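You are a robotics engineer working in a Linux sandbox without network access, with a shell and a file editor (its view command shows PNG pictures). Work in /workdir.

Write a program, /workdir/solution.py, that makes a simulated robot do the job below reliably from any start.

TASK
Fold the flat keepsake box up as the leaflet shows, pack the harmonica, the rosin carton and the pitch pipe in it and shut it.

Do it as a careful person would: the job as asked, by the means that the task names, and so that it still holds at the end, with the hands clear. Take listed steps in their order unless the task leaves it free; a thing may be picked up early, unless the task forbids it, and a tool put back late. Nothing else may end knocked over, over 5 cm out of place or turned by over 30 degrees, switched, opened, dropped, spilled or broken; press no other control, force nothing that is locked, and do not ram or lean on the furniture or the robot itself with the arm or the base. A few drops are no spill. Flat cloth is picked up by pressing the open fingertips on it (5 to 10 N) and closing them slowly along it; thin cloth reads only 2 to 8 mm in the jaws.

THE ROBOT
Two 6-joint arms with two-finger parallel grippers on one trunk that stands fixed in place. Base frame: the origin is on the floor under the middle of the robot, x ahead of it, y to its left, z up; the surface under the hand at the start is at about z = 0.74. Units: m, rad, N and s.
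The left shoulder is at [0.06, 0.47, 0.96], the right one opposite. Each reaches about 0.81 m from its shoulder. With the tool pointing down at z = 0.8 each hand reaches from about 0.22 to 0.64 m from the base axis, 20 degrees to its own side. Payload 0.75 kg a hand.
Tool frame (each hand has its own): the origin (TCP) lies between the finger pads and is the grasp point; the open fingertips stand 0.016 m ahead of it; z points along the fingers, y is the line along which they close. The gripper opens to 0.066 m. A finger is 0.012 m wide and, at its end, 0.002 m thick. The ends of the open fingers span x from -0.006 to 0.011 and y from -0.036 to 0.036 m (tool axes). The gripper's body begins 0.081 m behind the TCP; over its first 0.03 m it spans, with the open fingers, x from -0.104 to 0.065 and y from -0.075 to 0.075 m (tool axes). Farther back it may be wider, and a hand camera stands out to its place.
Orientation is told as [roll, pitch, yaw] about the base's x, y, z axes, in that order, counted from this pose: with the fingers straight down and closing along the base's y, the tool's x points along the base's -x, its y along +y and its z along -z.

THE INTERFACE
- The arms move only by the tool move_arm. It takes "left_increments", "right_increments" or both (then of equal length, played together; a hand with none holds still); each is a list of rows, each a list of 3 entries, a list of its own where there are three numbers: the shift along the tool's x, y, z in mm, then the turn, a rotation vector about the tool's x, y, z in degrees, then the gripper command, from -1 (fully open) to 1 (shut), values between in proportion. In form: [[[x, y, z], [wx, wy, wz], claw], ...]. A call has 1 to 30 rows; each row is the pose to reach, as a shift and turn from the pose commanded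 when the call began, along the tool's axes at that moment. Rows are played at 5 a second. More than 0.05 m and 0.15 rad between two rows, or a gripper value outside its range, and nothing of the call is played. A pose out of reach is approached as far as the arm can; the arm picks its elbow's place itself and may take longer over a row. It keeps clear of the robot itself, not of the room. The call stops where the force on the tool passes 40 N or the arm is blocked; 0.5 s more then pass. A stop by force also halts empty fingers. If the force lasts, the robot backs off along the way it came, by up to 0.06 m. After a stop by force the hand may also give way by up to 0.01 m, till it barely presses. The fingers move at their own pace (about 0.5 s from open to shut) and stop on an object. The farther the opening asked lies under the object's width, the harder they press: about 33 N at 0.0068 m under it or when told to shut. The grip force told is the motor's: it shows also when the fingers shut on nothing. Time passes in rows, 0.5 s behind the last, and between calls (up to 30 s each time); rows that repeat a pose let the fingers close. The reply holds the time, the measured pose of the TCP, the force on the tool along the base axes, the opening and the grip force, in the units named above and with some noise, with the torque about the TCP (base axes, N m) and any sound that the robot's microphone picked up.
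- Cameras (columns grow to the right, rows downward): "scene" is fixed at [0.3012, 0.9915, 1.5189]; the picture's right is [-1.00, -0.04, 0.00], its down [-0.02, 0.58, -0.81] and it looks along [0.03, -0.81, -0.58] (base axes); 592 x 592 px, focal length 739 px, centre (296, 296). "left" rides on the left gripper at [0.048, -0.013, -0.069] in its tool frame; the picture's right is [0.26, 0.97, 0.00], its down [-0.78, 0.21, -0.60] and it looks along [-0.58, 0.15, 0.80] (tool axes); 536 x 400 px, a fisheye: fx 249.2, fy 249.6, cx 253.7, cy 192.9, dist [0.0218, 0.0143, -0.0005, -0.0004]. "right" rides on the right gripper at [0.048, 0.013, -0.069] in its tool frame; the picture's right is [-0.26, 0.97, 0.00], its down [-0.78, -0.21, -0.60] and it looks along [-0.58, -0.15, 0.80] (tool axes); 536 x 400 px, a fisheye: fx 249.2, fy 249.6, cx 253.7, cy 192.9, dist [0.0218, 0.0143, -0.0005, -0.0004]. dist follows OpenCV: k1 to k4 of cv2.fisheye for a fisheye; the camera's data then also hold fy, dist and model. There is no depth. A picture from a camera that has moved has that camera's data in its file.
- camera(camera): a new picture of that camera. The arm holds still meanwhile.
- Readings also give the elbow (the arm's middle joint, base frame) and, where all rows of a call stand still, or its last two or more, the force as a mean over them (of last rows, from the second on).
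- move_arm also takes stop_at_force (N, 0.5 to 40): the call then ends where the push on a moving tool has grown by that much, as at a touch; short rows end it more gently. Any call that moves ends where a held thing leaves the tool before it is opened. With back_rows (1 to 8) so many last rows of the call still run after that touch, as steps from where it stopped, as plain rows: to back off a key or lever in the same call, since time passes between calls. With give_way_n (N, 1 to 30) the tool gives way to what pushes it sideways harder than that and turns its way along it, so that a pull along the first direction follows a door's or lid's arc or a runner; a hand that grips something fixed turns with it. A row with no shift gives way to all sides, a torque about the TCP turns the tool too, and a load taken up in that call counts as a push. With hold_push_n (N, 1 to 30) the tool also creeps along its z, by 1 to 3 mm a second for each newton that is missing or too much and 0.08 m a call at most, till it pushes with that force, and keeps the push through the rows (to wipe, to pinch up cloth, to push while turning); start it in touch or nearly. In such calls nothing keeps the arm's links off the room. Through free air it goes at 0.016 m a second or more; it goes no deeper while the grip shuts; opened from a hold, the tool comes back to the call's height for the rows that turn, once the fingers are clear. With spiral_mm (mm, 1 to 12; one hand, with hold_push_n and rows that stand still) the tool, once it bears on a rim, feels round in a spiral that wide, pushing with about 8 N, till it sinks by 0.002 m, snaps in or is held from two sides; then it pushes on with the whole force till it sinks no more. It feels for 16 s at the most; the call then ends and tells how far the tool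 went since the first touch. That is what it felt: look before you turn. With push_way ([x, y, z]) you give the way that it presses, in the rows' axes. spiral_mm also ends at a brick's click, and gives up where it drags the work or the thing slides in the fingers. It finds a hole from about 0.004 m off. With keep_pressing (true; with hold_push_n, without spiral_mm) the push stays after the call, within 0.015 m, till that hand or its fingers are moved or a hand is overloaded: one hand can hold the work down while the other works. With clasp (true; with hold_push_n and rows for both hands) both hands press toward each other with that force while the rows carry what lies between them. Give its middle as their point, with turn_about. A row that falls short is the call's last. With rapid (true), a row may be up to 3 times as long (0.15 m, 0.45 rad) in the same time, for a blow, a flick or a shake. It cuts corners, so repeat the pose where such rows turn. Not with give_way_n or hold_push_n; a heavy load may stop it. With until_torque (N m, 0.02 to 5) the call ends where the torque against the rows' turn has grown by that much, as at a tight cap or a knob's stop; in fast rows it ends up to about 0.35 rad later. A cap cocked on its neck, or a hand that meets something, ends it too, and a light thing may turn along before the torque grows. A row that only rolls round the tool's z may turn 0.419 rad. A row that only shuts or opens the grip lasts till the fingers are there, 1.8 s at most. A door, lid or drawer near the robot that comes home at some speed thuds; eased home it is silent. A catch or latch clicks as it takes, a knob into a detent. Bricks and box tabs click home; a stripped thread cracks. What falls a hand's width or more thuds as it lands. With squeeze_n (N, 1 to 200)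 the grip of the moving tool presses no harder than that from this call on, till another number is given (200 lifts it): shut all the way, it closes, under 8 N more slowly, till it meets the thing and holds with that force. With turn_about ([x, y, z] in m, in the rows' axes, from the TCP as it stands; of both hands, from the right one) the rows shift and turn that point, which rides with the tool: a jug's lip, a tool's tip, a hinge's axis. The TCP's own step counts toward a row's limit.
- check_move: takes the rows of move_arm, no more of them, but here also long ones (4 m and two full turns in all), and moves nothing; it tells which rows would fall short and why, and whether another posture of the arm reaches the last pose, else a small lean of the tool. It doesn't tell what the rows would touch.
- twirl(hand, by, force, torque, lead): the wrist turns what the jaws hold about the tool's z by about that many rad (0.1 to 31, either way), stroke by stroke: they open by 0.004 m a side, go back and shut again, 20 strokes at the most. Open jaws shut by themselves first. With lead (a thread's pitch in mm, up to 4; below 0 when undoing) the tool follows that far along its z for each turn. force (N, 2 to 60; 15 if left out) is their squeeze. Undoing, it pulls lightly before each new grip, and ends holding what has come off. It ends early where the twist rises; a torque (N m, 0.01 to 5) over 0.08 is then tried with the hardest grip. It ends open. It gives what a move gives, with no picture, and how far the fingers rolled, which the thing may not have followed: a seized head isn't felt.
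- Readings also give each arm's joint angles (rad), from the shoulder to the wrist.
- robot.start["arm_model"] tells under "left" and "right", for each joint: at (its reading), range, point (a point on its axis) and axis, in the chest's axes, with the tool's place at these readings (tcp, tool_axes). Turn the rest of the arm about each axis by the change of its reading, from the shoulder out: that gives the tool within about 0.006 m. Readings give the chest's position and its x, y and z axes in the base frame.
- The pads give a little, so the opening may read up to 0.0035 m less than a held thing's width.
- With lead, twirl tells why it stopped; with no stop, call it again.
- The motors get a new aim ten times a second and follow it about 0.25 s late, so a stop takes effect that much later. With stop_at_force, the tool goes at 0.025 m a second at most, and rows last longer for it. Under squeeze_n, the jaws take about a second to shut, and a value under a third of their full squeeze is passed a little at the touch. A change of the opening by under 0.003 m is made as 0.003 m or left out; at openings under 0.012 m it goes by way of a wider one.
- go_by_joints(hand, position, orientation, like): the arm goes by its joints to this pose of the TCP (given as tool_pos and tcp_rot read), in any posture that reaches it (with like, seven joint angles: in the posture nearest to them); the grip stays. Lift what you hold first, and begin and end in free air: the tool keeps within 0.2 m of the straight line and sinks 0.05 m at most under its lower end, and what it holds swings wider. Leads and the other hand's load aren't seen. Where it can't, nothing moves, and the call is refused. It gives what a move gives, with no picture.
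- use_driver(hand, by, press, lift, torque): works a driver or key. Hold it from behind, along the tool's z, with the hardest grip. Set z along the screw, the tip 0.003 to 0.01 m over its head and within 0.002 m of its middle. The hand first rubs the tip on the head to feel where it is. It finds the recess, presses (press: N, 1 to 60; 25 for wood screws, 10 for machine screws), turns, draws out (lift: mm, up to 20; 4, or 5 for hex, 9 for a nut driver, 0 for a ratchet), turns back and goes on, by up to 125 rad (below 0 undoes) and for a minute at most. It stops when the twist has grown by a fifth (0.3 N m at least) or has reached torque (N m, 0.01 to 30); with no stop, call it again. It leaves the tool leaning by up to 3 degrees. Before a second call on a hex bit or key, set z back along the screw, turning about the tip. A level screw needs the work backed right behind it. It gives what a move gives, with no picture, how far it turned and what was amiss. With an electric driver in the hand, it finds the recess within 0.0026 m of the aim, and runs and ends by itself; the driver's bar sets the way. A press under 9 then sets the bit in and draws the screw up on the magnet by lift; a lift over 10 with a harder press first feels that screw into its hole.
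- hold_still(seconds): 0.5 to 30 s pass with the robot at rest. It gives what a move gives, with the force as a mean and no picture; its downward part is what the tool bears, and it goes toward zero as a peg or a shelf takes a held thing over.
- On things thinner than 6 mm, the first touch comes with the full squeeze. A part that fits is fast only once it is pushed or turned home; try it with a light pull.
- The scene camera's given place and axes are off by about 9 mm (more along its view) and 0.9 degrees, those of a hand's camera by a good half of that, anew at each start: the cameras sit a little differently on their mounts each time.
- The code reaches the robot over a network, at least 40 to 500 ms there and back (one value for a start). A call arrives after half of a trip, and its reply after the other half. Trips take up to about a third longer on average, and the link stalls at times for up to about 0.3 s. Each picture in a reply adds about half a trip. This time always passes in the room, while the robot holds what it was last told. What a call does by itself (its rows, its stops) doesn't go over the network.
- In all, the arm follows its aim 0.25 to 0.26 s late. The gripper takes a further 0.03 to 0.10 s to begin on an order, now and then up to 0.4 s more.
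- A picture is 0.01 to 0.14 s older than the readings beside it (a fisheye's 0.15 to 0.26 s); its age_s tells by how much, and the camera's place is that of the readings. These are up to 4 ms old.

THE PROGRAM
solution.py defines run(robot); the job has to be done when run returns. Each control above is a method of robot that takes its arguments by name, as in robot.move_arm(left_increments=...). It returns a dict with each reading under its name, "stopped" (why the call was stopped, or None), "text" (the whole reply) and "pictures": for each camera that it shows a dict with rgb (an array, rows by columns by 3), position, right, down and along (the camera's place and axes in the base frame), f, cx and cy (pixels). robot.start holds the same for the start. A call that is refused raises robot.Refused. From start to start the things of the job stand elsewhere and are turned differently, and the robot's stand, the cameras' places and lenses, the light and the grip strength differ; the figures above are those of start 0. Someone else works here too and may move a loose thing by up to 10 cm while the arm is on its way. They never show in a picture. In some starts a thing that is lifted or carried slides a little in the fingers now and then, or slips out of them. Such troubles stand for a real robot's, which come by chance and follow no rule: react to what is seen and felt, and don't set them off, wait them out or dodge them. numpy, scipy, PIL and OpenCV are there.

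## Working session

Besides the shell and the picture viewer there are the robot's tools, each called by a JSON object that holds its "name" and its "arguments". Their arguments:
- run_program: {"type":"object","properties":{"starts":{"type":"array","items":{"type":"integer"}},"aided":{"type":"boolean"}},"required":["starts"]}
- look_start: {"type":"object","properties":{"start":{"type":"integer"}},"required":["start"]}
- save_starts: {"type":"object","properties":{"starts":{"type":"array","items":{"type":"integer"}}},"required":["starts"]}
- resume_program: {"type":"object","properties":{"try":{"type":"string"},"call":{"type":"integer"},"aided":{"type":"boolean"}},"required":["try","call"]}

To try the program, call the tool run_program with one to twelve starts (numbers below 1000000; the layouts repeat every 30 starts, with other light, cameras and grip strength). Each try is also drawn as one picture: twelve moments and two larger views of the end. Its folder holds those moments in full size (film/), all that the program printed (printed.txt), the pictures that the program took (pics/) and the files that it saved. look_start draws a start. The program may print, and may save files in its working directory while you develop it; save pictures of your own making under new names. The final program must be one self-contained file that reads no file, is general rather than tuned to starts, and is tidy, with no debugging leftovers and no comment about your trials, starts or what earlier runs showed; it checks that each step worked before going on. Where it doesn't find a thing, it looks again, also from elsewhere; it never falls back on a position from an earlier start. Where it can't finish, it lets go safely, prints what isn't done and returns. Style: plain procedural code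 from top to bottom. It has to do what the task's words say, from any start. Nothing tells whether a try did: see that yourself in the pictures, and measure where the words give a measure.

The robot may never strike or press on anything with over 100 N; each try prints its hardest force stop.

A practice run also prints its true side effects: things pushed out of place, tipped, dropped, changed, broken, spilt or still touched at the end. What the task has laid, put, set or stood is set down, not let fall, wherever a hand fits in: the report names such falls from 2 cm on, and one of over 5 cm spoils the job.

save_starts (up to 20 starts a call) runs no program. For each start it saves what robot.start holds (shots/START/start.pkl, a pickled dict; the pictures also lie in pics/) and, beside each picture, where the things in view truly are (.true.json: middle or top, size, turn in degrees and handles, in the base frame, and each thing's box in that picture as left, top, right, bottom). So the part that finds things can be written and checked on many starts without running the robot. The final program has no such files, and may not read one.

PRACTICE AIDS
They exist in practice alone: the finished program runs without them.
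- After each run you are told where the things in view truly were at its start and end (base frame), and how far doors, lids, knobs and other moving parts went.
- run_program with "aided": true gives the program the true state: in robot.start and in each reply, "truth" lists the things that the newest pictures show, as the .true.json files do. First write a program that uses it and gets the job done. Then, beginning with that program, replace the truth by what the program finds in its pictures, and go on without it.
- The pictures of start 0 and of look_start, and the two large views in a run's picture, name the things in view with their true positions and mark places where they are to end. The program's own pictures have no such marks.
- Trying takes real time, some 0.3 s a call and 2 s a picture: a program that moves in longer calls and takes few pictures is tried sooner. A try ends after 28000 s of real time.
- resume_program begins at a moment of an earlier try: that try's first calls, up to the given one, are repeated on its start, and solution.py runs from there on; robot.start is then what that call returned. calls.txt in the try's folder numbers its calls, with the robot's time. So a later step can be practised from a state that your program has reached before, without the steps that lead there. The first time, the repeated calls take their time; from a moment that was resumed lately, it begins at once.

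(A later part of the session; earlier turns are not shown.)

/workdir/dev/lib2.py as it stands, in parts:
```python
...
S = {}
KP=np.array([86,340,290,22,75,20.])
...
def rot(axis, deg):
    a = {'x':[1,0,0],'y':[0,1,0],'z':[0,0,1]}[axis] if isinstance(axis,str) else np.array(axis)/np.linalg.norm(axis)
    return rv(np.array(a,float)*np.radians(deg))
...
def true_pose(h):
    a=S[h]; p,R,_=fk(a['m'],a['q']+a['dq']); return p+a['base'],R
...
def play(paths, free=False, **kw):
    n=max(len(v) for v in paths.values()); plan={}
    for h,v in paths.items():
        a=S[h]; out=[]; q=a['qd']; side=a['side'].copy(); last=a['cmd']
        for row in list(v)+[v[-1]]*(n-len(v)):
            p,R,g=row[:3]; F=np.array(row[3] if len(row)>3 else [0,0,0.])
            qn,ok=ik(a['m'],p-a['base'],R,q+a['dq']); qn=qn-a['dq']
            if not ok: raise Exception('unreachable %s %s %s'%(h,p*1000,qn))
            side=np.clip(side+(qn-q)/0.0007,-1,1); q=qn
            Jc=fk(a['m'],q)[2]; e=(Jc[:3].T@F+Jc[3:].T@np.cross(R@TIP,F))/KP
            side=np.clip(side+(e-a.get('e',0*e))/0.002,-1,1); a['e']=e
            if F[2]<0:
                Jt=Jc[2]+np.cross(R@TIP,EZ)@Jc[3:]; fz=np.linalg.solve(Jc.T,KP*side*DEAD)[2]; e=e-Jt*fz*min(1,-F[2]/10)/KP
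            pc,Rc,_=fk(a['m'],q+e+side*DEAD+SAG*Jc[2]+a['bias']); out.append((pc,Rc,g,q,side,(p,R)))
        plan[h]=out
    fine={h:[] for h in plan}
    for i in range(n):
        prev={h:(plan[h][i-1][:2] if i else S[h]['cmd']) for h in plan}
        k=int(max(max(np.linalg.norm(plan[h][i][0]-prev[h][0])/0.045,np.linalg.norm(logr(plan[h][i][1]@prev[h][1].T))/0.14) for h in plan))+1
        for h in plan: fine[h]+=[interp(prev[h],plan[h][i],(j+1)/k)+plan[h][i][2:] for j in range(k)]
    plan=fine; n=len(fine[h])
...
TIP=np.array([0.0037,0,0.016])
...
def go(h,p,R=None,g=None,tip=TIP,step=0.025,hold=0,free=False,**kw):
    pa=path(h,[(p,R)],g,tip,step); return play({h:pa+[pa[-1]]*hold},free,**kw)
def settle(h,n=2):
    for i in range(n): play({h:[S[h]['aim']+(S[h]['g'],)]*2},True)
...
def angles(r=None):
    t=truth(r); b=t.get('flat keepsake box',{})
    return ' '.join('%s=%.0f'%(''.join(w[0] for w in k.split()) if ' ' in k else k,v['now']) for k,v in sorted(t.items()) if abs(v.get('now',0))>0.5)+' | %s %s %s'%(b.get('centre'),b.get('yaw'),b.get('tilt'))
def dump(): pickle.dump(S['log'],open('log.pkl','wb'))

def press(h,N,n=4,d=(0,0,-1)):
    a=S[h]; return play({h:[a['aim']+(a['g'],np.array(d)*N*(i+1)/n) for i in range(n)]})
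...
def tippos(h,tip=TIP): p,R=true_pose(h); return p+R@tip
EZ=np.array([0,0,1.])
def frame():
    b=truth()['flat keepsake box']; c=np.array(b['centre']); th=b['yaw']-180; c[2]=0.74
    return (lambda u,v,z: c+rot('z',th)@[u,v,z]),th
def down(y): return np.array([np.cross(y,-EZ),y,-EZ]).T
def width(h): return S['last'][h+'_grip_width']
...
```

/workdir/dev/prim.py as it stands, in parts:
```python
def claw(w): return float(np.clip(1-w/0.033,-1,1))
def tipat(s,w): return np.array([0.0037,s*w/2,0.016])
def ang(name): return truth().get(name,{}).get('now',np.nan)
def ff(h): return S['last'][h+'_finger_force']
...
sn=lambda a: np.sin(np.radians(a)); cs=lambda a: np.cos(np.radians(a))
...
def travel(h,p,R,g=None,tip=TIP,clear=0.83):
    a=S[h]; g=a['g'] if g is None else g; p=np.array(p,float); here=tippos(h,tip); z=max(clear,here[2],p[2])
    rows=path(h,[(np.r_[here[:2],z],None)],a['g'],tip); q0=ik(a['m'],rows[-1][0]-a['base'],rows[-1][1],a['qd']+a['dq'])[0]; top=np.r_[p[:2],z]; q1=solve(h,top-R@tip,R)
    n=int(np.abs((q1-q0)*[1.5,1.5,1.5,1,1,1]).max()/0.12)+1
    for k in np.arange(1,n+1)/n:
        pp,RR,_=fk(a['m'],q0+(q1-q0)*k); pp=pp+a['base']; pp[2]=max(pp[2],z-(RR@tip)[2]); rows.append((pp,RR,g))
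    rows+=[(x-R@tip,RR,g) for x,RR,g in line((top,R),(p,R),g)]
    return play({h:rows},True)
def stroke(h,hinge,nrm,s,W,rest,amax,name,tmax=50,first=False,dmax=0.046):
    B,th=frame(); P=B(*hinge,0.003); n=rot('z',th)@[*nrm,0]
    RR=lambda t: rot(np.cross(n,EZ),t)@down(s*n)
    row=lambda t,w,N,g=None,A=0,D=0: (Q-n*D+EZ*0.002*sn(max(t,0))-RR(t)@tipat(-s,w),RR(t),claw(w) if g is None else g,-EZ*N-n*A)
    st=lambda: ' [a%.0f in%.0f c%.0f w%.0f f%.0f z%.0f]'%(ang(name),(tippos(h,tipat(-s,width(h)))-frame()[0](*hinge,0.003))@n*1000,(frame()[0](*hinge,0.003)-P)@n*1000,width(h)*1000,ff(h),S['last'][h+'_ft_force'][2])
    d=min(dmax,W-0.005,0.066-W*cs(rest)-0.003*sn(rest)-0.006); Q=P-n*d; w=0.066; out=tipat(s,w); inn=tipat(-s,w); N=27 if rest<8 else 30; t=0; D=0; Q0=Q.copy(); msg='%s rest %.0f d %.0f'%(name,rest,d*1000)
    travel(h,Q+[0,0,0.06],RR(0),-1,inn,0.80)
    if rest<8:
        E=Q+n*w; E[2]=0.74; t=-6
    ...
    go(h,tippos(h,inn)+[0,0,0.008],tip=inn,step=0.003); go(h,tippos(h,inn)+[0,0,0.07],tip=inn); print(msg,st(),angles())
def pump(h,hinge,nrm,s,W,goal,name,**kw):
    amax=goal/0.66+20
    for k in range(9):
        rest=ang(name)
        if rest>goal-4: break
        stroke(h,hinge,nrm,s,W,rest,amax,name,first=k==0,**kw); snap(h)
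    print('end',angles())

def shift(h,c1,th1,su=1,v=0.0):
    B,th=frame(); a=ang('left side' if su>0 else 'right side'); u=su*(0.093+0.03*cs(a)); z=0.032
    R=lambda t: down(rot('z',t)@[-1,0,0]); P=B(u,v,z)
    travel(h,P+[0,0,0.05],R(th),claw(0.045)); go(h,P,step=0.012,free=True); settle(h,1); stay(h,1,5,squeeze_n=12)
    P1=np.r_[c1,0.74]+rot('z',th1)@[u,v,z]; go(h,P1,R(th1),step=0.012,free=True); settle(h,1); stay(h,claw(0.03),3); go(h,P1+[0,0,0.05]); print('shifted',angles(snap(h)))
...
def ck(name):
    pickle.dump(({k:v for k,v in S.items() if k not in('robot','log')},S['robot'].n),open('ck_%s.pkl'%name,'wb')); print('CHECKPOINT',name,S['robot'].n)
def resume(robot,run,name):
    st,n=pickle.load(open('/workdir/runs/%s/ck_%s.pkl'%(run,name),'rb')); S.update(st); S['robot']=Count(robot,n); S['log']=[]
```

```bash
cd /workdir; tail -n +1 dev/e17.py dev/e19.py dev/e20.py | cut -c1-260; ls runs
```

```text
==> dev/e17.py <==
def first(h,hinge,nrm,s,W,name,N=28,sq=14,A=5,rate=6,tmax=36,gap=0.005):
    B,th=frame(); P=B(*hinge,0.003); n=rot('z',th)@[*nrm,0]; sn=lambda a: np.sin(np.radians(a)); cs=lambda a: np.cos(np.radians(a))
    RR=lambda t: rot(np.cross(n,EZ),t)@down(s*n)
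    row=lambda t,w,N,m=0,A=0: (Q+EZ*0.002*sn(max(t,0))-RR(t)@tipat(-s,w),RR(t),claw(w-m),-EZ*N-n*A)
    rel=lambda: (tippos(h,tipat(-s,width(h)))-frame()[0](*hinge,0.003))@n*1000
    d=0.066-W-gap; Q=P-n*d; w=0.066; out=tipat(s,w); inn=tipat(-s,w); E=Q+n*w; E[2]=0.74; t=-6
    go(h,E+[0,0,0.06],RR(t),g=-1,tip=out,free=True); go(h,E+[0,0,0.012],tip=out,free=True); settle(h,1)
    go(h,E,tip=out,step=0.004); press(h,14); z0=E[2]=tippos(h,out)[2]; t=-2.2
    play({h:[(E-RR(x)@out,RR(x),-1,-EZ*N) for x in (-5,-4,-3)]})
    for i in range(10):
        play({h:[(E-RR(t)@out,RR(t),-1,-EZ*N)]*2}); e=(tippos(h,out)[2]-z0)*1000
        if 0.2<e<0.9: break
        t+=0.4 if e<=0.2 else (0.5-e)/1.15
    Q=S[h]['aim'][0]+S[h]['aim'][1]@inn; Q[2]=tippos(h,inn)[2]; wc=d+W; a0=ang(name)
    for i in range(6):
        w1=width(h); x=max(wc,w1-0.005) if i==0 else w1; r=play({h:[row(t,x,N,x-wc+0.012,A*(i>0))]*3},squeeze_n=sq)
        if i and width(h)>w1-0.0005: break
    wc=width(h)+0.0005; d=wc-W; msg='%s N%d sq%d A%d r%d a0 %.0f e %.1f w %.1f f %.0f in %.1f F%s'%(name,N,sq,A,rate,a0,(tippos(h,out)[2]-z0)*1000,wc*1000,ff(h),rel(),np.round(r[h+'_ft_force']))
    rows=[]
    for tt in np.r_[t+1.5,np.arange(t+5,tmax+0.1,rate)]:
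        b=np.degrees(np.arcsin(d*sn(tt)/W)); w=d*cs(tt)+W*cs(b); rows.append(row(tt,w,N-5*tt/50,0.012,A))
    r=play({h:rows}); top=ang(name); msg+=' -> top %.0f/%.0f w %.1f in %.1f F%s'%(top,tt+b,width(h)*1000,rel(),np.round(r[h+'_ft_force']))
    w=width(h); m=2+int((0.066-w)/0.006)
    play({h:[row(tt,x,14) for x in np.linspace(min(w+0.004,0.066),0.066,m)]+[row(x,0.066,10) for x in np.linspace(tt-4,0,7)]})
    liftoff(h,0.06); snap(h); print(msg,'rest %.1f'%ang(name)); return ang(name)
def run(robot):
    init(Count(robot),19); h='right'
    drag(h,(0.43,-0.225),0)
    for a in (((0.0915,-0.02),(1,0),-1,0.0515,'left side'),((-0.0915,-0.02),(-1,0),1,0.0515,'right side'),((0.087,-0.255),(1,0),-1,0.0425,'left lid wing'),((-0.087,-0.255),(-1,0),1,0.0425,'right lid wing')):
        for k in range(3):
            try:
                if first(h,*a)>5: break
            except Exception as e: print(str(e)[:150]); liftoff(h); break

==> dev/e19.py <==
def first(h,hinge,nrm,s,W,name,N=24,sq=12,A=0,ts=(1,2,4,6,8),const=True,gap=0.005):
    B,th=frame(); P=B(*hinge,0.003); n=rot('z',th)@[*nrm,0]; sn=lambda a: np.sin(np.radians(a)); cs=lambda a: np.cos(np.radians(a))
    RR=lambda t: rot(np.cross(n,EZ),t)@down(s*n)
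    row=lambda t,w,N,g,A=0: (Q+EZ*0.002*sn(max(t,0))-RR(t)@tipat(-s,w),RR(t),g,-EZ*N-n*A)
    rel=lambda: (tippos(h,tipat(-s,width(h)))-frame()[0](*hinge,0.003))@n*1000
    d=0.066-W-gap; Q=P-n*d; w=0.066; out=tipat(s,w); inn=tipat(-s,w); E=Q+n*w; E[2]=0.74; t=-6
    go(h,E+[0,0,0.03],RR(t),g=-1,tip=out,free=True); go(h,E+[0,0,0.012],tip=out,free=True); settle(h,1)
    go(h,E,tip=out,step=0.004); press(h,14); z0=E[2]=tippos(h,out)[2]; t=-2.2
    play({h:[(E-RR(x)@out,RR(x),-1,-EZ*N) for x in (-5,-4,-3)]})
    for i in range(10):
        play({h:[(E-RR(t)@out,RR(t),-1,-EZ*N)]*2}); e=(tippos(h,out)[2]-z0)*1000
        if 0.3<e<0.9: break
        t+=0.4 if e<=0.3 else (0.5-e)/1.15
    Q=S[h]['aim'][0]+S[h]['aim'][1]@inn; Q[2]=tippos(h,inn)[2]; wc=d+W; a0=ang(name); g=claw(wc-0.016)
    for i in range(6):
        w1=width(h); x=max(wc,w1-0.005) if i==0 else w1; r=play({h:[row(t,x,N,g,A*(i>0))]*3},squeeze_n=sq)
        if i and width(h)>w1-0.0005: break
    wc=width(h)+0.0005; zo=lambda: (tippos(h,tipat(s,width(h)))[2]-z0)*1000
    msg='%s sq%d A%d n%d c%d a0 %.0f e %.1f w %.1f f %.0f in %.1f |'%(name[0],sq,A,len(ts),const,a0,zo(),wc*1000,ff(h),rel())
    for x in range(4,41,3):
        r=play({h:[row(t+x-y,wc,N,g,A) for y in (2,1,0)]}); msg+=' %.0f:%.1f/%.1f/%.0f'%(ang(name),zo()-W*1000*sn(ang(name)),width(h)*1000,ff(h)); ts=[x]
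        if x in (10,): snap(h)
        if ff(h)<2: break
    w=width(h); tt=t+ts[-1]
    play({h:[row(tt,x,14,claw(x)) for x in np.linspace(min(w+0.004,0.066),0.066,3)]+[row(x,0.066,10,-1) for x in np.linspace(tt,0,6)]})
    go(h,tippos(h)+[0,0,0.012],step=0.003); print(msg,'rest %.1f'%ang(name))
def run(robot):
    init(Count(robot),19); h='right'
    drag(h,(0.41,-0.225),0)
    for a,ks in ((((-0.0915,-0.02),(-1,0),1,0.0515,'right side'),(dict(sq=6),dict(sq=9),dict(sq=12))),(((0.0915,-0.02),(1,0),-1,0.0515,'left side'),(dict(sq=6),dict(sq=9),dict(sq=12)))):
        go(h,frame()[0](0,0,0.08)); go(h,frame()[0](a[0][0],0,0.08)); snap(h)
        for k in ks:
            if ang(a[4])<5: first(h,*a,**k)
    dump()

==> dev/e20.py <==
def first(h,hinge,nrm,s,W,name,N=26,sq=14,A=5,D=0.006,tmax=24,gap=0.005):
    B,th=frame(); P=B(*hinge,0.003); n=rot('z',th)@[*nrm,0]; sn=lambda a: np.sin(np.radians(a)); cs=lambda a: np.cos(np.radians(a))
    RR=lambda t: rot(np.cross(n,EZ),t)@down(s*n)
    row=lambda t,w,N,g,A=0,D=0: (Q-n*D+EZ*0.002*sn(max(t,0))-RR(t)@tipat(-s,w),RR(t),g,-EZ*N-n*A)
    rel=lambda: (tippos(h,tipat(-s,width(h)))-frame()[0](*hinge,0.003))@n*1000
    d=0.066-W-gap; Q=P-n*d; w=0.066; out=tipat(s,w); inn=tipat(-s,w); E=Q+n*w; E[2]=0.74; t=-6
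    go(h,E+[0,0,0.05],RR(t),g=-1,tip=out,free=True); go(h,E+[0,0,0.012],tip=out,free=True); settle(h,1); snap(h)
    go(h,E,tip=out,step=0.004); press(h,14); z0=E[2]=tippos(h,out)[2]; t=-2.2
    play({h:[(E-RR(x)@out,RR(x),-1,-EZ*N) for x in (-5,-4,-3)]})
    for i in range(10):
        play({h:[(E-RR(t)@out,RR(t),-1,-EZ*N)]*2}); e=(tippos(h,out)[2]-z0)*1000
        if 0.3<e<0.9: break
        t+=0.4 if e<=0.3 else (0.5-e)/1.15
    Q=S[h]['aim'][0]+S[h]['aim'][1]@inn; Q[2]=tippos(h,inn)[2]; wc=d+W; a0=ang(name); g=claw(wc-0.016)
    for i in range(6):
        w1=width(h); x=max(wc,w1-0.005) if i==0 else w1; r=play({h:[row(t,x,N,g,A*(i>0))]*3},squeeze_n=sq)
        if i and width(h)>w1-0.0005: break
    wc=width(h)+0.0005; zo=lambda: (tippos(h,tipat(s,width(h)))[2]-z0)*1000; e1=np.cross(n,EZ)
    msg='%s N%d sq%d A%d D%d a0 %.0f w %.1f in %.1f |'%(name,N,sq,A,D*1000,a0,wc*1000,rel()); i0=tippos(h,tipat(-s,width(h))); o0=tippos(h,tipat(s,width(h)))
    for x in range(6,tmax+1,6):
        r=play({h:[row(t+y,wc,N,g,A,D*y/tmax) for y in np.arange(x-4.5,x+0.1,1.5)]}); i1=tippos(h,tipat(-s,width(h)))-i0; o1=tippos(h,tipat(s,width(h)))-o0
        msg+=' %.0f:w%.1f n%.1f e%.1f/%.1f'%(ang(name),width(h)*1000,i1@n*1000,i1@e1*1000,(o1-i1)@e1*1000); tt=t+x
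        if ff(h)<2: break
    msg+=' in %.1f F%s'%(rel(),np.round(r[h+'_ft_force'])); Q=tippos(h,tipat(-s,width(h))); w=width(h)
    play({h:[row(tt,x,14,claw(x)) for x in np.linspace(min(w+0.004,0.066),0.066,3)]+[row(x,0.066,10,-1) for x in np.linspace(tt,0,5)]})
    liftoff(h,0.05); print(msg,'rest %.1f'%ang(name))
def tries(h,a,ks):
    for k in ks:
        first(h,*a,**k)
        if ang(a[4])>2: break
def run(robot):
    init(Count(robot),19); h='right'; ks=[dict(sq=9,A=-3,D=-0.004),dict(sq=9,A=0,D=0),dict(sq=9),dict(sq=14),dict(sq=18,N=30)]
    tries(h,((0.087,-0.255),(1,0),-1,0.0425,'left lid wing'),ks)
    tries(h,((0,-0.330),(0,-1),1,0.042,'lid flap'),ks)
    drag(h,(0.42,-0.225),0)
    tries(h,((0.0915,-0.02),(1,0),-1,0.0515,'left side'),ks)
    tries(h,((-0.0915,-0.02),(-1,0),1,0.0515,'right side'),ks)
003_start0
004_start0
005_start19
006_start16
006_start19
007_start19
008_start19
009_start19
010_start19
011_start19
012_start19
013_start19
014_start19
015_start19
016_start19
017_start19
018_start19
019_start19
020_start19
021_start19
022_start19
023_start19
024_start19
025_start19
026_start19
027_start19
028_start19
029_start19
030_start19
031_start19
032_start19
033_start19
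034_start19
035_start19
036_start19
```

```bash
cd /workdir; cat > dev/e21.py <<'E'
def first(h,hinge,nrm,s,W,name,N=27,sq=12,A=5,Dk=0.00025,rock=0,tmax=12.6,gap=0.006,yaw=0,roll=0):
    B,th=frame(); P=B(*hinge,0.003); n=rot('z',th)@[*nrm,0]; e1=np.cross(n,EZ)
    RR=lambda t: rot(e1,t)@rot('z',yaw)@rot(n,roll)@down(s*n)
    row=lambda t,w,N,g,A=0,D=0: (Q-n*D+EZ*0.002*sn(max(t,0))-RR(t)@tipat(-s,w),RR(t),g,-EZ*N-n*A)
    d=0.066-W-gap; Q=P-n*d; w=0.066; out=tipat(s,w); inn=tipat(-s,w); E=Q+n*w; E[2]=0.74; t=-6
    travel(h,E+[0,0,0.03],RR(t),-1,out,0.78); go(h,E+[0,0,0.012],tip=out,free=True); settle(h,1)
    go(h,E,tip=out,step=0.004); press(h,14); z0=E[2]=tippos(h,out)[2]; t=-2.2
    zo=lambda: (tippos(h,tipat(s,width(h)))[2]-z0)*1000
    def st():
        p,R=true_pose(h); i=tippos(h,tipat(-s,width(h))); o=tippos(h,tipat(s,width(h))); C=frame()[0](*hinge,0.003); F=np.array(S['last'][h+'_ft_force'])
        return '  a%4.1f zo%5.1f zi%4.1f slip%5.1f w%.1f f%2.0f in%5.1f out%5.1f c%3.0f e%5.1f/%4.1f Fn%3.0f Fe%3.0f Fz%3.0f tq%5.2f'%(ang(name),zo(),(i[2]-z0)*1000,zo()-W*1000*sn(ang(name)),width(h)*1000,ff(h),(i-C)@n*1000,(o-C)@n*1000,(C-P)@n*1000,(i-P)@e1*1000,(o-i)@e1*1000,F@n,F@e1,F[2],np.array(S['last'][h+'_wrist_torque'])@e1)
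    play({h:[(E-RR(x)@out,RR(x),-1,-EZ*N) for x in (-5,-4,-3)]})
    for i in range(10):
        play({h:[(E-RR(t)@out,RR(t),-1,-EZ*N)]*2}); e=zo()
        if 0.3<e<0.9: break
        t+=0.4 if e<=0.3 else (0.5-e)/1.15
    print(name,'N',N,'sq',sq,'A',A,'D',Dk,'rock',rock,'t %.1f'%t); print(st())
    Q=S[h]['aim'][0]+S[h]['aim'][1]@inn; Q[2]=tippos(h,inn)[2]; wc=d+W; g=claw(wc-0.012)
    for i in range(6):
        w1=width(h); x=max(wc,w1-0.005) if i==0 else w1; r=play({h:[row(t,x,N,g,A*(i>0))]*3},squeeze_n=sq)
        if i and width(h)>w1-0.0005: break
    wc=width(h)+0.0005; print(st())
    if rock: play({h:[row(t-rock,wc,N,g,A)]*2}); print(st())
    for x in np.arange(tmax-10,tmax+0.1,2.5):
        play({h:[row(t+x-y,wc,N,g,A,Dk*(x-y)) for y in (1.2,0)]}); print(st())
        if ff(h)<2: break
    w=width(h); tt=t+x; Q=tippos(h,tipat(-s,width(h)))
    play({h:[row(tt,x,14,claw(x)) for x in np.linspace(min(w+0.004,0.066),0.066,3)]})
    go(h,tippos(h)+[0,0,0.012],step=0.003); print('  rest %.1f'%ang(name))
def run(robot):
    resume(robot,'035_start19','far'); h='right'
    shift(h,(0.405,-0.24),0); ck('near')
    a=((-0.0915,-0.02),(-1,0),1,0.0515,'right side')
    for k in (dict(),dict(rock=2.5),dict(sq=8,A=8),dict(sq=18,N=32,A=8,rock=2.5)): first(h,*a,**k)
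E
cat dev/lib2.py dev/prim.py dev/e21.py > solution.py
```

```text
(no output)
```

{"name": "resume_program", "arguments": {"try": "035_start19", "call": 119, "aided": true}}

```text
start 19: the program ran to its end; ended at 281 s after 79 calls; force stops 1, the hardest at 40 N; side effects: none; picture: runs/037_start19/film.png
truly, at the start (base frame, m): flat keepsake box middle [0.386, -0.026, 0.741], turned 179.0 degrees; harmonica middle [0.341, 0.387, 0.749], turned -59.0 degrees; flat keepsake box inside top [0.386, -0.027, 0.743], turned 179.0 degrees; rosin carton middle [0.276, 0.246, 0.749], turned -162.0 degrees; pitch pipe middle [0.443, 0.278, 0.748], turned 76.0 degrees; flat keepsake box right side middle [0.269, -0.023, 0.741], turned to 0.0 degrees (shut 90.0, open 0.0); flat keepsake box right front ear middle [0.272, 0.1, 0.741], turned to -0.0 degrees (shut 90.0, open 0.0); flat keepsake box front wall middle [0.389, 0.097, 0.741], turned to -0.0 degrees (shut 90.0, open 0.0); flat keepsake box wall top middle [0.39, 0.125, 0.741], turned to -0.0 degrees (shut 90.0, open 0.0); flat keepsake box inner wall middle [0.39, 0.154, 0.741], turned to 0.0 degrees (shut 90.0, open 0.0); flat keepsake box right back ear middle [0.266, -0.144, 0.741], turned to 0.0 degrees (shut 90.0, open 0.0); flat keepsake box back wall middle [0.383, -0.148, 0.741], turned to -0.0 degrees (shut 90.0, open 0.0); flat keepsake box left side middle [0.503, -0.029, 0.741], turned to 0.0 degrees (shut 90.0, open 0.0); flat keepsake box left front ear middle [0.506, 0.094, 0.741], turned to -0.0 degrees (shut 90.0, open 0.0); flat keepsake box left back ear middle [0.5, -0.15, 0.741], turned to 0.0 degrees (shut 90.0, open 0.0); flat keepsake box right lid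 wing middle [0.272, -0.265, 0.741], turned to 0.0 degrees (shut 90.0, open 0.0)
truly, at the end (base frame, m): flat keepsake box middle [0.472, -0.223, 0.741], turned -175.0 degrees; harmonica middle [0.341, 0.387, 0.749], turned -59.0 degrees; flat keepsake box inside top [0.472, -0.225, 0.743], turned -175.0 degrees; rosin carton middle [0.276, 0.246, 0.749], turned -162.0 degrees; pitch pipe middle [0.443, 0.278, 0.748], turned 76.0 degrees; flat keepsake box right side middle [0.356, -0.234, 0.742], turned to 0.0 degrees (shut 90.0, open 0.0); flat keepsake box right back ear middle [0.367, -0.355, 0.742], turned to 0.1 degrees (shut 90.0, open 0.0); flat keepsake box right front ear middle [0.345, -0.112, 0.742], turned to 0.1 degrees (shut 90.0, open 0.0); flat keepsake box back wall middle [0.483, -0.345, 0.741], turned to -0.0 degrees (shut 90.0, open 0.0); flat keepsake box front wall middle [0.461, -0.101, 0.742], turned to 0.0 degrees (shut 90.0, open 0.0); flat keepsake box wall top middle [0.459, -0.073, 0.742], turned to -0.0 degrees (shut 90.0, open 0.0); flat keepsake box left side middle [0.566, -0.215, 0.767], turned to 84.0 degrees (shut 90.0, open 0.0); flat keepsake box inner wall middle [0.456, -0.044, 0.742], turned to -0.0 degrees (shut 90.0, open 0.0); flat keepsake box right lid wing middle [0.388, -0.475, 0.742], turned to 0.0 degrees (shut 90.0, open 0.0); flat keepsake box left back ear middle [0.582, -0.335, 0.766], turned to -10.7 degrees (shut 90.0, open 0.0); flat keepsake box lid middle [0.494, -0.462, 0.741], turned to -0.0 degrees (shut 90.0, open 0.0)
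truly, parts that move: flat keepsake box right side turns from 90 (shut) to 0 (open) degrees: 0 at the start, 0 to 13 on the way, 0 at the end; flat keepsake box right front ear turns from 90 (shut) to 0 (open) degrees: -0 at the start, -0 to 0.1 on the way, 0.1 at the end; flat keepsake box front wall turns from 90 (shut) to 0 (open) degrees: -0 at the start, -0 to 0.1 on the way, 0 at the end; flat keepsake box wall top turns from 90 (shut) to 0 (open) degrees: -0 at the start, -0 to -0 on the way, -0 at the end; flat keepsake box inner wall turns from 90 (shut) to 0 (open) degrees: 0 at the start, 0 to 0 on the way, -0 at the end; flat keepsake box right back ear turns from 90 (shut) to 0 (open) degrees: 0 at the start, 0 to 0.1 on the way, 0.1 at the end; flat keepsake box back wall turns from 90 (shut) to 0 (open) degrees: -0 at the start, -0 to -0 on the way, -0 at the end; flat keepsake box left side turns from 90 (shut) to 0 (open) degrees: 0 at the start, 0 to 88.5 on the way, 84 at the end
 lbe=-11 lfe=-11 ls=85 | [0.409, -0.235, 0.742] 180.0 0
CHECKPOINT near 128
right side N 27 sq 12 A 5 D 0.00025 rock 0 t -1.8
  a 0.0 zo  0.7 zi 2.6 slip  0.7 w65.6 f 0 in -7.8 out 57.8 c  0 e -1.0/ 1.1 Fn  8 Fe -8 Fz 27 tq-1.03
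  a 0.1 zo  0.6 zi 2.7 slip  0.5 w56.4 f10 in -5.9 out 50.5 c -4 e  0.7/ 0.5 Fn 11 Fe -6 Fz 21 tq-0.69
  a 2.6 zo  2.8 zi 2.6 slip  0.4 w56.4 f10 in -6.1 out 50.3 c -4 e  1.1/ 0.4 Fn 12 Fe -7 Fz 23 tq-0.63
  a 5.0 zo  5.1 zi 2.7 slip  0.6 w55.2 f 9 in -4.9 out 50.2 c -7 e  1.7/-0.0 Fn 11 Fe -6 Fz 21 tq-0.84
  a 7.5 zo  7.4 zi 3.0 slip  0.7 w55.0 f10 in -5.0 out 49.8 c -7 e  1.8/-0.0 Fn 14 Fe -6 Fz 23 tq-0.89
  a10.3 zo 10.0 zi 3.0 slip  0.8 w54.8 f 9 in -5.3 out 49.1 c -7 e  1.7/-0.1 Fn 13 Fe -5 Fz 23 tq-0.89
  a13.0 zo 12.3 zi 3.1 slip  0.7 w54.8 f10 in -4.6 out 49.4 c -8 e  1.9/-0.1 Fn 15 Fe -6 Fz 24 tq-0.92
  rest 0.0
right side N 27 sq 12 A 5 D 0.00025 rock 2.5 t -2.2
  a 0.0 zo  0.4 zi 2.9 slip  0.4 w65.0 f 0 in -6.6 out 58.3 c  0 e -1.5/ 0.5 Fn  9 Fe -9 Fz 25 tq-1.07
  a 0.0 zo  0.6 zi 3.0 slip  0.6 w56.0 f10 in -5.7 out 50.2 c -3 e -0.2/ 0.3 Fn 14 Fe -9 Fz 24 tq-0.81
  a 0.0 zo  0.2 zi 4.0 slip  0.2 w48.0 f 2 in  3.1 out 50.9 c -4 e -0.2/ 0.3 Fn  4 Fe  1 Fz 31 tq 0.84
  a 2.7 zo  2.9 zi 3.1 slip  0.4 w47.8 f 1 in  2.8 out 50.6 c -9 e  1.2/-0.6 Fn 11 Fe -6 Fz 20 tq-0.76
  rest 0.0
right side N 27 sq 8 A 8 D 0.00025 rock 0 t -0.6
  a 0.0 zo  0.9 zi 1.2 slip  0.9 w65.2 f 0 in -6.8 out 58.4 c  0 e -0.2/ 0.6 Fn 10 Fe -7 Fz 21 tq-0.94
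  a-0.0 zo -0.6 zi 1.1 slip -0.6 w49.2 f 4 in  1.8 out 50.9 c-15 e -0.8/-1.0 Fn 10 Fe -6 Fz 14 tq-0.18
  a 2.1 zo  1.4 zi 1.2 slip -0.5 w48.8 f 2 in  2.1 out 50.9 c-18 e -0.5/-0.9 Fn  9 Fe -4 Fz 12 tq-0.55
  a 4.4 zo  3.8 zi 1.5 slip -0.1 w48.8 f 2 in  1.7 out 50.5 c-19 e -0.2/-1.0 Fn 11 Fe -4 Fz 13 tq-0.56
  a 0.6 zo  5.4 zi 1.2 slip  4.9 w47.6 f 0 in  1.4 out 48.8 c-19 e -0.4/-1.1 Fn  9 Fe -4 Fz 12 tq-0.43
  rest 0.6
right side N 32 sq 18 A 8 D 0.00025 rock 2.5 t -2.2
  a 0.6 zo  0.7 zi 2.9 slip  0.2 w65.0 f 0 in -7.1 out 57.8 c  0 e -1.2/ 1.0 Fn 11 Fe -8 Fz 24 tq-1.04
STOPPED stopped in row 3 (right hand): the force on the tool passed its limit at 40 N (the reading [-2.9, -2.7, 0.0]
  a-0.0 zo -0.1 zi 2.6 slip -0.1 w49.2 f 4 in  2.1 out 51.2 c-13 e -0.5/-0.6 Fn 13 Fe -3 Fz 24 tq 0.63
  a 0.0 zo  0.0 zi 4.3 slip  0.0 w48.2 f 1 in  3.2 out 51.2 c-13 e -1.1/-0.2 Fn -1 Fe  6 Fz 29 tq 1.08
  a 1.2 zo  1.5 zi 2.8 slip  0.4 w48.2 f 1 in  2.6 out 50.7 c-20 e -1.2/-1.2 Fn 11 Fe -4 Fz 15 tq-0.63
  rest 0.0
```

```bash
cd /workdir; python3 - <<'E'
s=open('dev/lib2.py').read()
s=s.replace("p,R,g=row[:3]; F=np.array(row[3] if len(row)>3 else [0,0,0.])","p,R,g=row[:3]; F=np.array(row[3] if len(row)>3 else [0,0,0.]); at=row[4] if len(row)>4 else TIP")
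s=s.replace("np.cross(R@TIP,F))/KP","np.cross(R@at,F))/KP").replace("Jt=Jc[2]+np.cross(R@TIP,EZ)@Jc[3:]","Jt=Jc[2]+np.cross(R@at,EZ)@Jc[3:]")
open('dev/lib2.py','w').write(s)
E
cat > dev/e21.py <<'E'
def first(h,hinge,nrm,s,W,name,T=30,sq=12,A=3,Dk=0.00015,tmax=13,gap=0.006):
    B,th=frame(); P=B(*hinge,0.003); n=rot('z',th)@[*nrm,0]; e1=np.cross(n,EZ); N=24
    RR=lambda t: rot(e1,t)@down(s*n)
    row=lambda t,w,g,A=0,D=0: (Q-n*D+EZ*0.002*sn(max(t,0))-RR(t)@tipat(-s,w),RR(t),g,-EZ*N-n*A,tipat(-s,w))
    Fz=lambda: S['last'][h+'_ft_force'][2]
    d=0.066-W-gap; Q=P-n*d; w=0.066; out=tipat(s,w); inn=tipat(-s,w); E=Q+n*w; E[2]=0.74; t=-6
    travel(h,E+[0,0,0.03],RR(t),-1,out,0.78); go(h,E+[0,0,0.012],tip=out,free=True); settle(h,1)
    go(h,E,tip=out,step=0.004); play({h:[(E-RR(t)@out,RR(t),-1,-EZ*x,out) for x in (6,12,18,22)]}); z0=tippos(h,out)[2]; Q[2]=z0+0.003; t=-2.2
    zo=lambda: (tippos(h,tipat(s,width(h)))[2]-z0)*1000
    def st():
        i=tippos(h,tipat(-s,width(h))); C=frame()[0](*hinge,0.003); F=np.array(S['last'][h+'_ft_force'])
        return ' |a%.0f sl%.1f w%.1f f%.0f in%.0f c%.0f N%.0f z%.0f/%.0f'%(ang(name),zo()-W*1000*sn(ang(name)),width(h)*1000,ff(h),(i-C)@n*1000,(C-P)@n*1000,N,F[2],np.linalg.norm(F))
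    msg='T%d sq%d A%d z0 %.1f F%.0f'%(T,sq,A,z0*1000-740,Fz())
    for i in range(10):
        play({h:[row(t,w,-1)]*2}); e=zo(); err=T-Fz(); N=np.clip(N+0.7*err,15,45)
        if 0.3<e<0.9 and abs(err)<3: break
        t+=0.4 if e<=0.3 else (0.55-e)/1.15
    Q[2]=tippos(h,inn)[2]; wc=d+W; g=claw(wc-0.014); msg+=' t%.1f n%d zi%.1f'%(t,i,(Q[2]-z0)*1000)+st()
    for i in range(6):
        w1=width(h); x=max(wc,w1-0.005) if i==0 else w1; r=play({h:[row(t,x,g,A*(i>0))]*3},squeeze_n=sq); N=np.clip(N+0.7*(T-Fz()),15,45)
        if i and width(h)>w1-0.0005: break
    wc=width(h)+0.0005; msg+=st()
    for x in (tmax/3,tmax*2/3,tmax):
        play({h:[row(t+x-y,wc,g,A,Dk*(x-y)) for y in (3,1.5,0)]}); msg+=st(); N=np.clip(N+0.7*(T-Fz()),15,45)
        if ff(h)<2: break
    w=width(h); tt=t+x; Q=tippos(h,tipat(-s,width(h))); N=14
    play({h:[row(tt,x,claw(x)) for x in np.linspace(min(w+0.004,0.066),0.066,3)]})
    go(h,tippos(h)+[0,0,0.012],step=0.003); print(msg)
def run(robot):
    resume(robot,'037_start19','near'); h='right'
    a=((-0.0915,-0.02),(-1,0),1,0.0515,'right side')
    for k in (dict(),dict(),dict(sq=10),dict(sq=10,A=0,Dk=0),dict(T=27,sq=10,A=0),dict(sq=15,A=0)): first(h,*a,**k)
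E
cat dev/lib2.py dev/prim.py dev/e21.py > solution.py
```

```text
(no output)
```

{"name": "resume_program", "arguments": {"try": "037_start19", "call": 128, "aided": true}}

```text
start 19: the program ran to its end; ended at 310 s after 91 calls; force stops 2, the hardest at 45 N; side effects: none; picture: runs/038_start19/film.png
truly, at the start (base frame, m): flat keepsake box middle [0.386, -0.026, 0.741], turned 179.0 degrees; harmonica middle [0.341, 0.387, 0.749], turned -59.0 degrees; flat keepsake box inside top [0.386, -0.027, 0.743], turned 179.0 degrees; rosin carton middle [0.276, 0.246, 0.749], turned -162.0 degrees; pitch pipe middle [0.443, 0.278, 0.748], turned 76.0 degrees; flat keepsake box right side middle [0.269, -0.023, 0.741], turned to 0.0 degrees (shut 90.0, open 0.0); flat keepsake box right front ear middle [0.272, 0.1, 0.741], turned to -0.0 degrees (shut 90.0, open 0.0); flat keepsake box front wall middle [0.389, 0.097, 0.741], turned to -0.0 degrees (shut 90.0, open 0.0); flat keepsake box wall top middle [0.39, 0.125, 0.741], turned to -0.0 degrees (shut 90.0, open 0.0); flat keepsake box inner wall middle [0.39, 0.154, 0.741], turned to 0.0 degrees (shut 90.0, open 0.0); flat keepsake box right back ear middle [0.266, -0.144, 0.741], turned to 0.0 degrees (shut 90.0, open 0.0); flat keepsake box back wall middle [0.383, -0.148, 0.741], turned to -0.0 degrees (shut 90.0, open 0.0); flat keepsake box left side middle [0.503, -0.029, 0.741], turned to 0.0 degrees (shut 90.0, open 0.0); flat keepsake box left front ear middle [0.506, 0.094, 0.741], turned to -0.0 degrees (shut 90.0, open 0.0); flat keepsake box left back ear middle [0.5, -0.15, 0.741], turned to 0.0 degrees (shut 90.0, open 0.0); flat keepsake box right lid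 wing middle [0.272, -0.265, 0.741], turned to 0.0 degrees (shut 90.0, open 0.0)
truly, at the end (base frame, m): flat keepsake box middle [0.414, -0.233, 0.742], turned 180.0 degrees; harmonica middle [0.341, 0.387, 0.749], turned -59.0 degrees; flat keepsake box inside top [0.414, -0.235, 0.743], turned 180.0 degrees; rosin carton middle [0.276, 0.246, 0.749], turned -162.0 degrees; pitch pipe middle [0.443, 0.278, 0.748], turned 76.0 degrees; flat keepsake box right side middle [0.297, -0.233, 0.742], turned to 0.2 degrees (shut 90.0, open 0.0); flat keepsake box right back ear middle [0.297, -0.354, 0.742], turned to 0.0 degrees (shut 90.0, open 0.0); flat keepsake box right front ear middle [0.298, -0.11, 0.742], turned to 0.0 degrees (shut 90.0, open 0.0); flat keepsake box back wall middle [0.414, -0.355, 0.742], turned to 0.0 degrees (shut 90.0, open 0.0); flat keepsake box front wall middle [0.415, -0.111, 0.742], turned to 0.1 degrees (shut 90.0, open 0.0); flat keepsake box wall top middle [0.415, -0.082, 0.742], turned to 0.0 degrees (shut 90.0, open 0.0); flat keepsake box left side middle [0.509, -0.233, 0.767], turned to 84.3 degrees (shut 90.0, open 0.0); flat keepsake box right lid wing middle [0.307, -0.475, 0.742], turned to 0.0 degrees (shut 90.0, open 0.0); flat keepsake box inner wall middle [0.415, -0.053, 0.742], turned to -0.0 degrees (shut 90.0, open 0.0); flat keepsake box left back ear middle [0.513, -0.354, 0.766], turned to -10.7 degrees (shut 90.0, open 0.0); flat keepsake box lid middle [0.414, -0.472, 0.742], turned to -0.0 degrees (shut 90.0, open 0.0)
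truly, parts that move: flat keepsake box right side turns from 90 (shut) to 0 (open) degrees: 0 at the start, 0 to 15 on the way, 0.2 at the end; flat keepsake box right front ear turns from 90 (shut) to 0 (open) degrees: -0 at the start, -0 to -0 on the way, 0 at the end; flat keepsake box front wall turns from 90 (shut) to 0 (open) degrees: -0 at the start, -0 to 0.1 on the way, 0.1 at the end; flat keepsake box wall top turns from 90 (shut) to 0 (open) degrees: -0 at the start, -0 to -0 on the way, 0 at the end; flat keepsake box inner wall turns from 90 (shut) to 0 (open) degrees: 0 at the start, 0 to 0 on the way, -0 at the end; flat keepsake box right back ear turns from 90 (shut) to 0 (open) degrees: 0 at the start, 0 to 0 on the way, 0 at the end; flat keepsake box back wall turns from 90 (shut) to 0 (open) degrees: -0 at the start, -0 to -0 on the way, 0 at the end; flat keepsake box left side turns from 90 (shut) to 0 (open) degrees: 0 at the start, 0 to 88.5 on the way, 84.3 at the end
T30 sq12 A3 z0 -1.6 F15 t-2.4 n2 zi2.9 |a0 sl0.5 w65.6 f0 in-7 c0 N33 z30/31 |a-0 sl0.7 w57.2 f9 in-6 c0 N35 z29/33 |a5 sl0.8 w57.2 f10 in-6 c0 N35 z29/32 |a10 sl1.0 w56.8 f10 in-7 c0 N35 z30/35 |a14 sl0.9 w56.6 f9 in-7 c0 N35 z30/34
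T30 sq12 A3 z0 -1.8 F11 t-2.4 n2 zi2.9 |a0 sl0.8 w66.0 f0 in-6 c0 N41 z27/28 |a-0 sl1.1 w57.0 f10 in-6 c0 N42 z32/35 |a5 sl1.1 w56.8 f10 in-7 c0 N42 z31/34 |a10 sl1.0 w56.8 f10 in-7 c0 N41 z34/37 |a14 sl1.0 w56.4 f9 in-7 c0 N38 z29/31
STOPPED stopped in row 1 (right hand): the force on the tool passed its limit at 41 N (the reading [1.0, 1.5, 4.7]
T30 sq10 A3 z0 -1.7 F11 t-2.5 n3 zi2.8 |a0 sl0.5 w65.8 f0 in-7 c0 N37 z30/30 |a-0 sl0.9 w57.6 f9 in-6 c0 N40 z31/32 |a5 sl0.7 w57.4 f8 in-7 c0 N40 z33/37 |a10 sl0.9 w57.2 f8 in-7 c0 N38 z31/35 |a14 sl0.9 w56.8 f9 in-7 c0 N37 z32/35
T30 sq10 A0 z0 -1.4 F7 t-2.4 n2 zi2.7 |a0 sl0.7 w66.0 f0 in-8 c0 N41 z30/30 |a0 sl1.0 w58.4 f10 in-8 c0 N42 z33/33 |a5 sl0.8 w58.2 f8 in-8 c0 N42 z31/34 |a10 sl0.9 w58.0 f8 in-8 c0 N41 z30/32 |a15 sl0.7 w57.6 f9 in-7 c0 N41 z30/33
T27 sq10 A0 z0 -1.5 F8 t-2.5 n2 zi2.8 |a0 sl0.6 w66.0 f0 in-7 c0 N36 z27/27 |a0 sl0.5 w58.2 f8 in-8 c1 N38 z30/30 |a5 sl0.4 w58.0 f8 in-8 c1 N38 z30/34 |a10 sl0.9 w57.8 f9 in-8 c1 N35 z29/34 |a15 sl0.6 w57.6 f9 in-8 c1 N34 z28/32
STOPPED stopped in row 2 (right hand): the force on the tool passed its limit at 45 N (the reading [4.9, 2.2, 2.4]
T30 sq15 A0 z0 -1.6 F12 t-2.4 n2 zi2.8 |a0 sl0.6 w66.0 f0 in-5 c0 N36 z28/29 |a0 sl1.0 w55.6 f16 in-5 c1 N32 z35/38 |a5 sl1.0 w55.6 f16 in-5 c1 N32 z28/31 |a10 sl1.0 w55.2 f15 in-6 c1 N34 z31/35 |a15 sl1.1 w55.2 f14 in-6 c1 N33 z30/34
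```

```bash
cd /workdir; python3 - <<'E'
s=open('dev/prim.py').read()
i=s.index('def stroke('); j=s.index('def pump(')
new='''def bear(h,rows,T=27,**kw):
    a=S[h]; r=play({h:[(p,R,g,F-EZ*a['N'],at) for p,R,g,F,at in rows]},**kw)
    a['N']=np.clip(a['N']+(-5 if r['stopped'] and 'force' in r['stopped'] else np.clip(0.7*(T-r[h+'_ft_force'][2]),-7,7)),5,50)
    return abs(T-r[h+'_ft_force'][2])<4
def stroke(h,hinge,nrm,s,W,rest,amax,name,tmax=50,first=False,dmax=0.046):
    B,th=frame(); P=B(*hinge,0.003); n=rot('z',th)@[*nrm,0]
    RR=lambda t: rot(np.cross(n,EZ),t)@down(s*n)
    row=lambda t,w,g=None,A=0,D=0: (Q-n*D+EZ*0.002*sn(max(t,0))-RR(t)@tipat(-s,w),RR(t),claw(w if g is None else g),-n*A,tipat(-s,w))
    st=lambda: ' [a%.0f in%.0f c%.0f w%.0f f%.0f z%.0f]'%(ang(name),(tippos(h,tipat(-s,width(h)))-frame()[0](*hinge,0.003))@n*1000,(frame()[0](*hinge,0.003)-P)@n*1000,width(h)*1000,ff(h),S['last'][h+'_ft_force'][2])
    d=min(dmax,W-0.005,0.066-W*cs(rest)-0.003*sn(rest)-0.006); Q=P-n*d; w=0.066; out=tipat(s,w); inn=tipat(-s,w); t=0; msg='%s rest %.0f d %.0f'%(name,rest,d*1000); S[h]['N']=22
    travel(h,Q+[0,0,0.06],RR(0),-1,inn,0.80)
    if rest<8:
        E=Q+n*w; E[2]=0.74; t=-6
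        go(h,E+[0,0,0.012],RR(t),g=-1,tip=out,free=True); settle(h,1)
        go(h,E,tip=out,step=0.004); play({h:[(E-RR(t)@out,RR(t),-1,-EZ*x,out) for x in (6,12,18,24)]}); z0=tippos(h,out)[2]; Q[2]=z0+0.003; t=-2.2
        for i in range(12):
            firm=bear(h,[row(t,w)]*2); e=(tippos(h,out)[2]-z0)*1000
            if 0.25<e<0.9 and firm: break
            t+=0.4 if e<=0.25 else (0.55-e)/1.15
    else:
        go(h,Q+[0,0,0.008],RR(0),g=-1,tip=inn,step=0.008,free=True); go(h,Q,tip=inn,step=0.004); press(h,16)
        for i in range(5):
            if bear(h,[row(t,w)]*2): break
    Q[2]=tippos(h,inn)[2]; msg+=st(); t0=t; moved=0.006
    low=lambda t: d*cs(t)+0.003+W*cs(min(86+6*(t>=tmax),amax-t))
    for i in range(40):
        w=width(h); done=w<low(t)+0.002 or (moved<0.0007 and w<0.0655)
        if done and t>=tmax: break
        if rest<20 and t>t0 and moved>0.005: msg+=' LOST'; break
        ts=[t]*2
        if done or t>t0: ts=np.linspace(t,min(tmax,t+6),4)[1:]; t=ts[-1]
        aim=max(w-0.008,low(t)); bear(h,[row(x,max(aim,w-moved),aim) for x in ts],squeeze_n=11 if t<15 else 15); moved=max(w-width(h),0)
        if t==tmax or 23<t<29: msg+=' t%d'%t+st()
    w=width(h); D=0
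    if d>0.03:
        end=(d*sn(180-amax)+0.003)/sn(180-amax+t)
        for i in range(8):
            x=max(end,w-0.005); bear(h,[row(t,y,A=5,D=D) for y in np.linspace(w,x,3)],squeeze_n=30); w=x
            o=tippos(h,tipat(s,width(h)))-P; o=np.array([o@n,o[2]-(Q[2]-P[2])]); a=np.degrees(np.arctan2(o[1],o[0])+np.arcsin(0.003/np.hypot(*o))); msg+=' a~%.0f r%.0f'%(a,np.hypot(*o)*1000)+st()
            if a>amax-1: break
            if x==end: D+=0.001; end-=0.003
    Q=tippos(h,tipat(-s,width(h)))-EZ*0.002*sn(t); w=width(h); t1=min(t,12); S[h]['N']=20
    bear(h,[row(t+(t1-t)*x,min(0.066,w+0.004+(0.066-w)*x)) for x in np.linspace(0,1,12)[1:]])
    go(h,tippos(h,inn)+[0,0,0.008],tip=inn,step=0.003); go(h,tippos(h,inn)+[0,0,0.07],tip=inn); print(msg,angles())
'''
open('dev/prim.py','w').write(s[:i]+new+s[j:])
E
cat > dev/e14.py <<'E'
def run(robot):
    resume(robot,'037_start19','near'); h='right'
    pump(h,(-0.0915,-0.02),(-1,0),1,0.0515,86,'right side'); ck('sides')
    dump()
E
cat dev/lib2.py dev/prim.py dev/e14.py > solution.py
```

```text
(no output)
```

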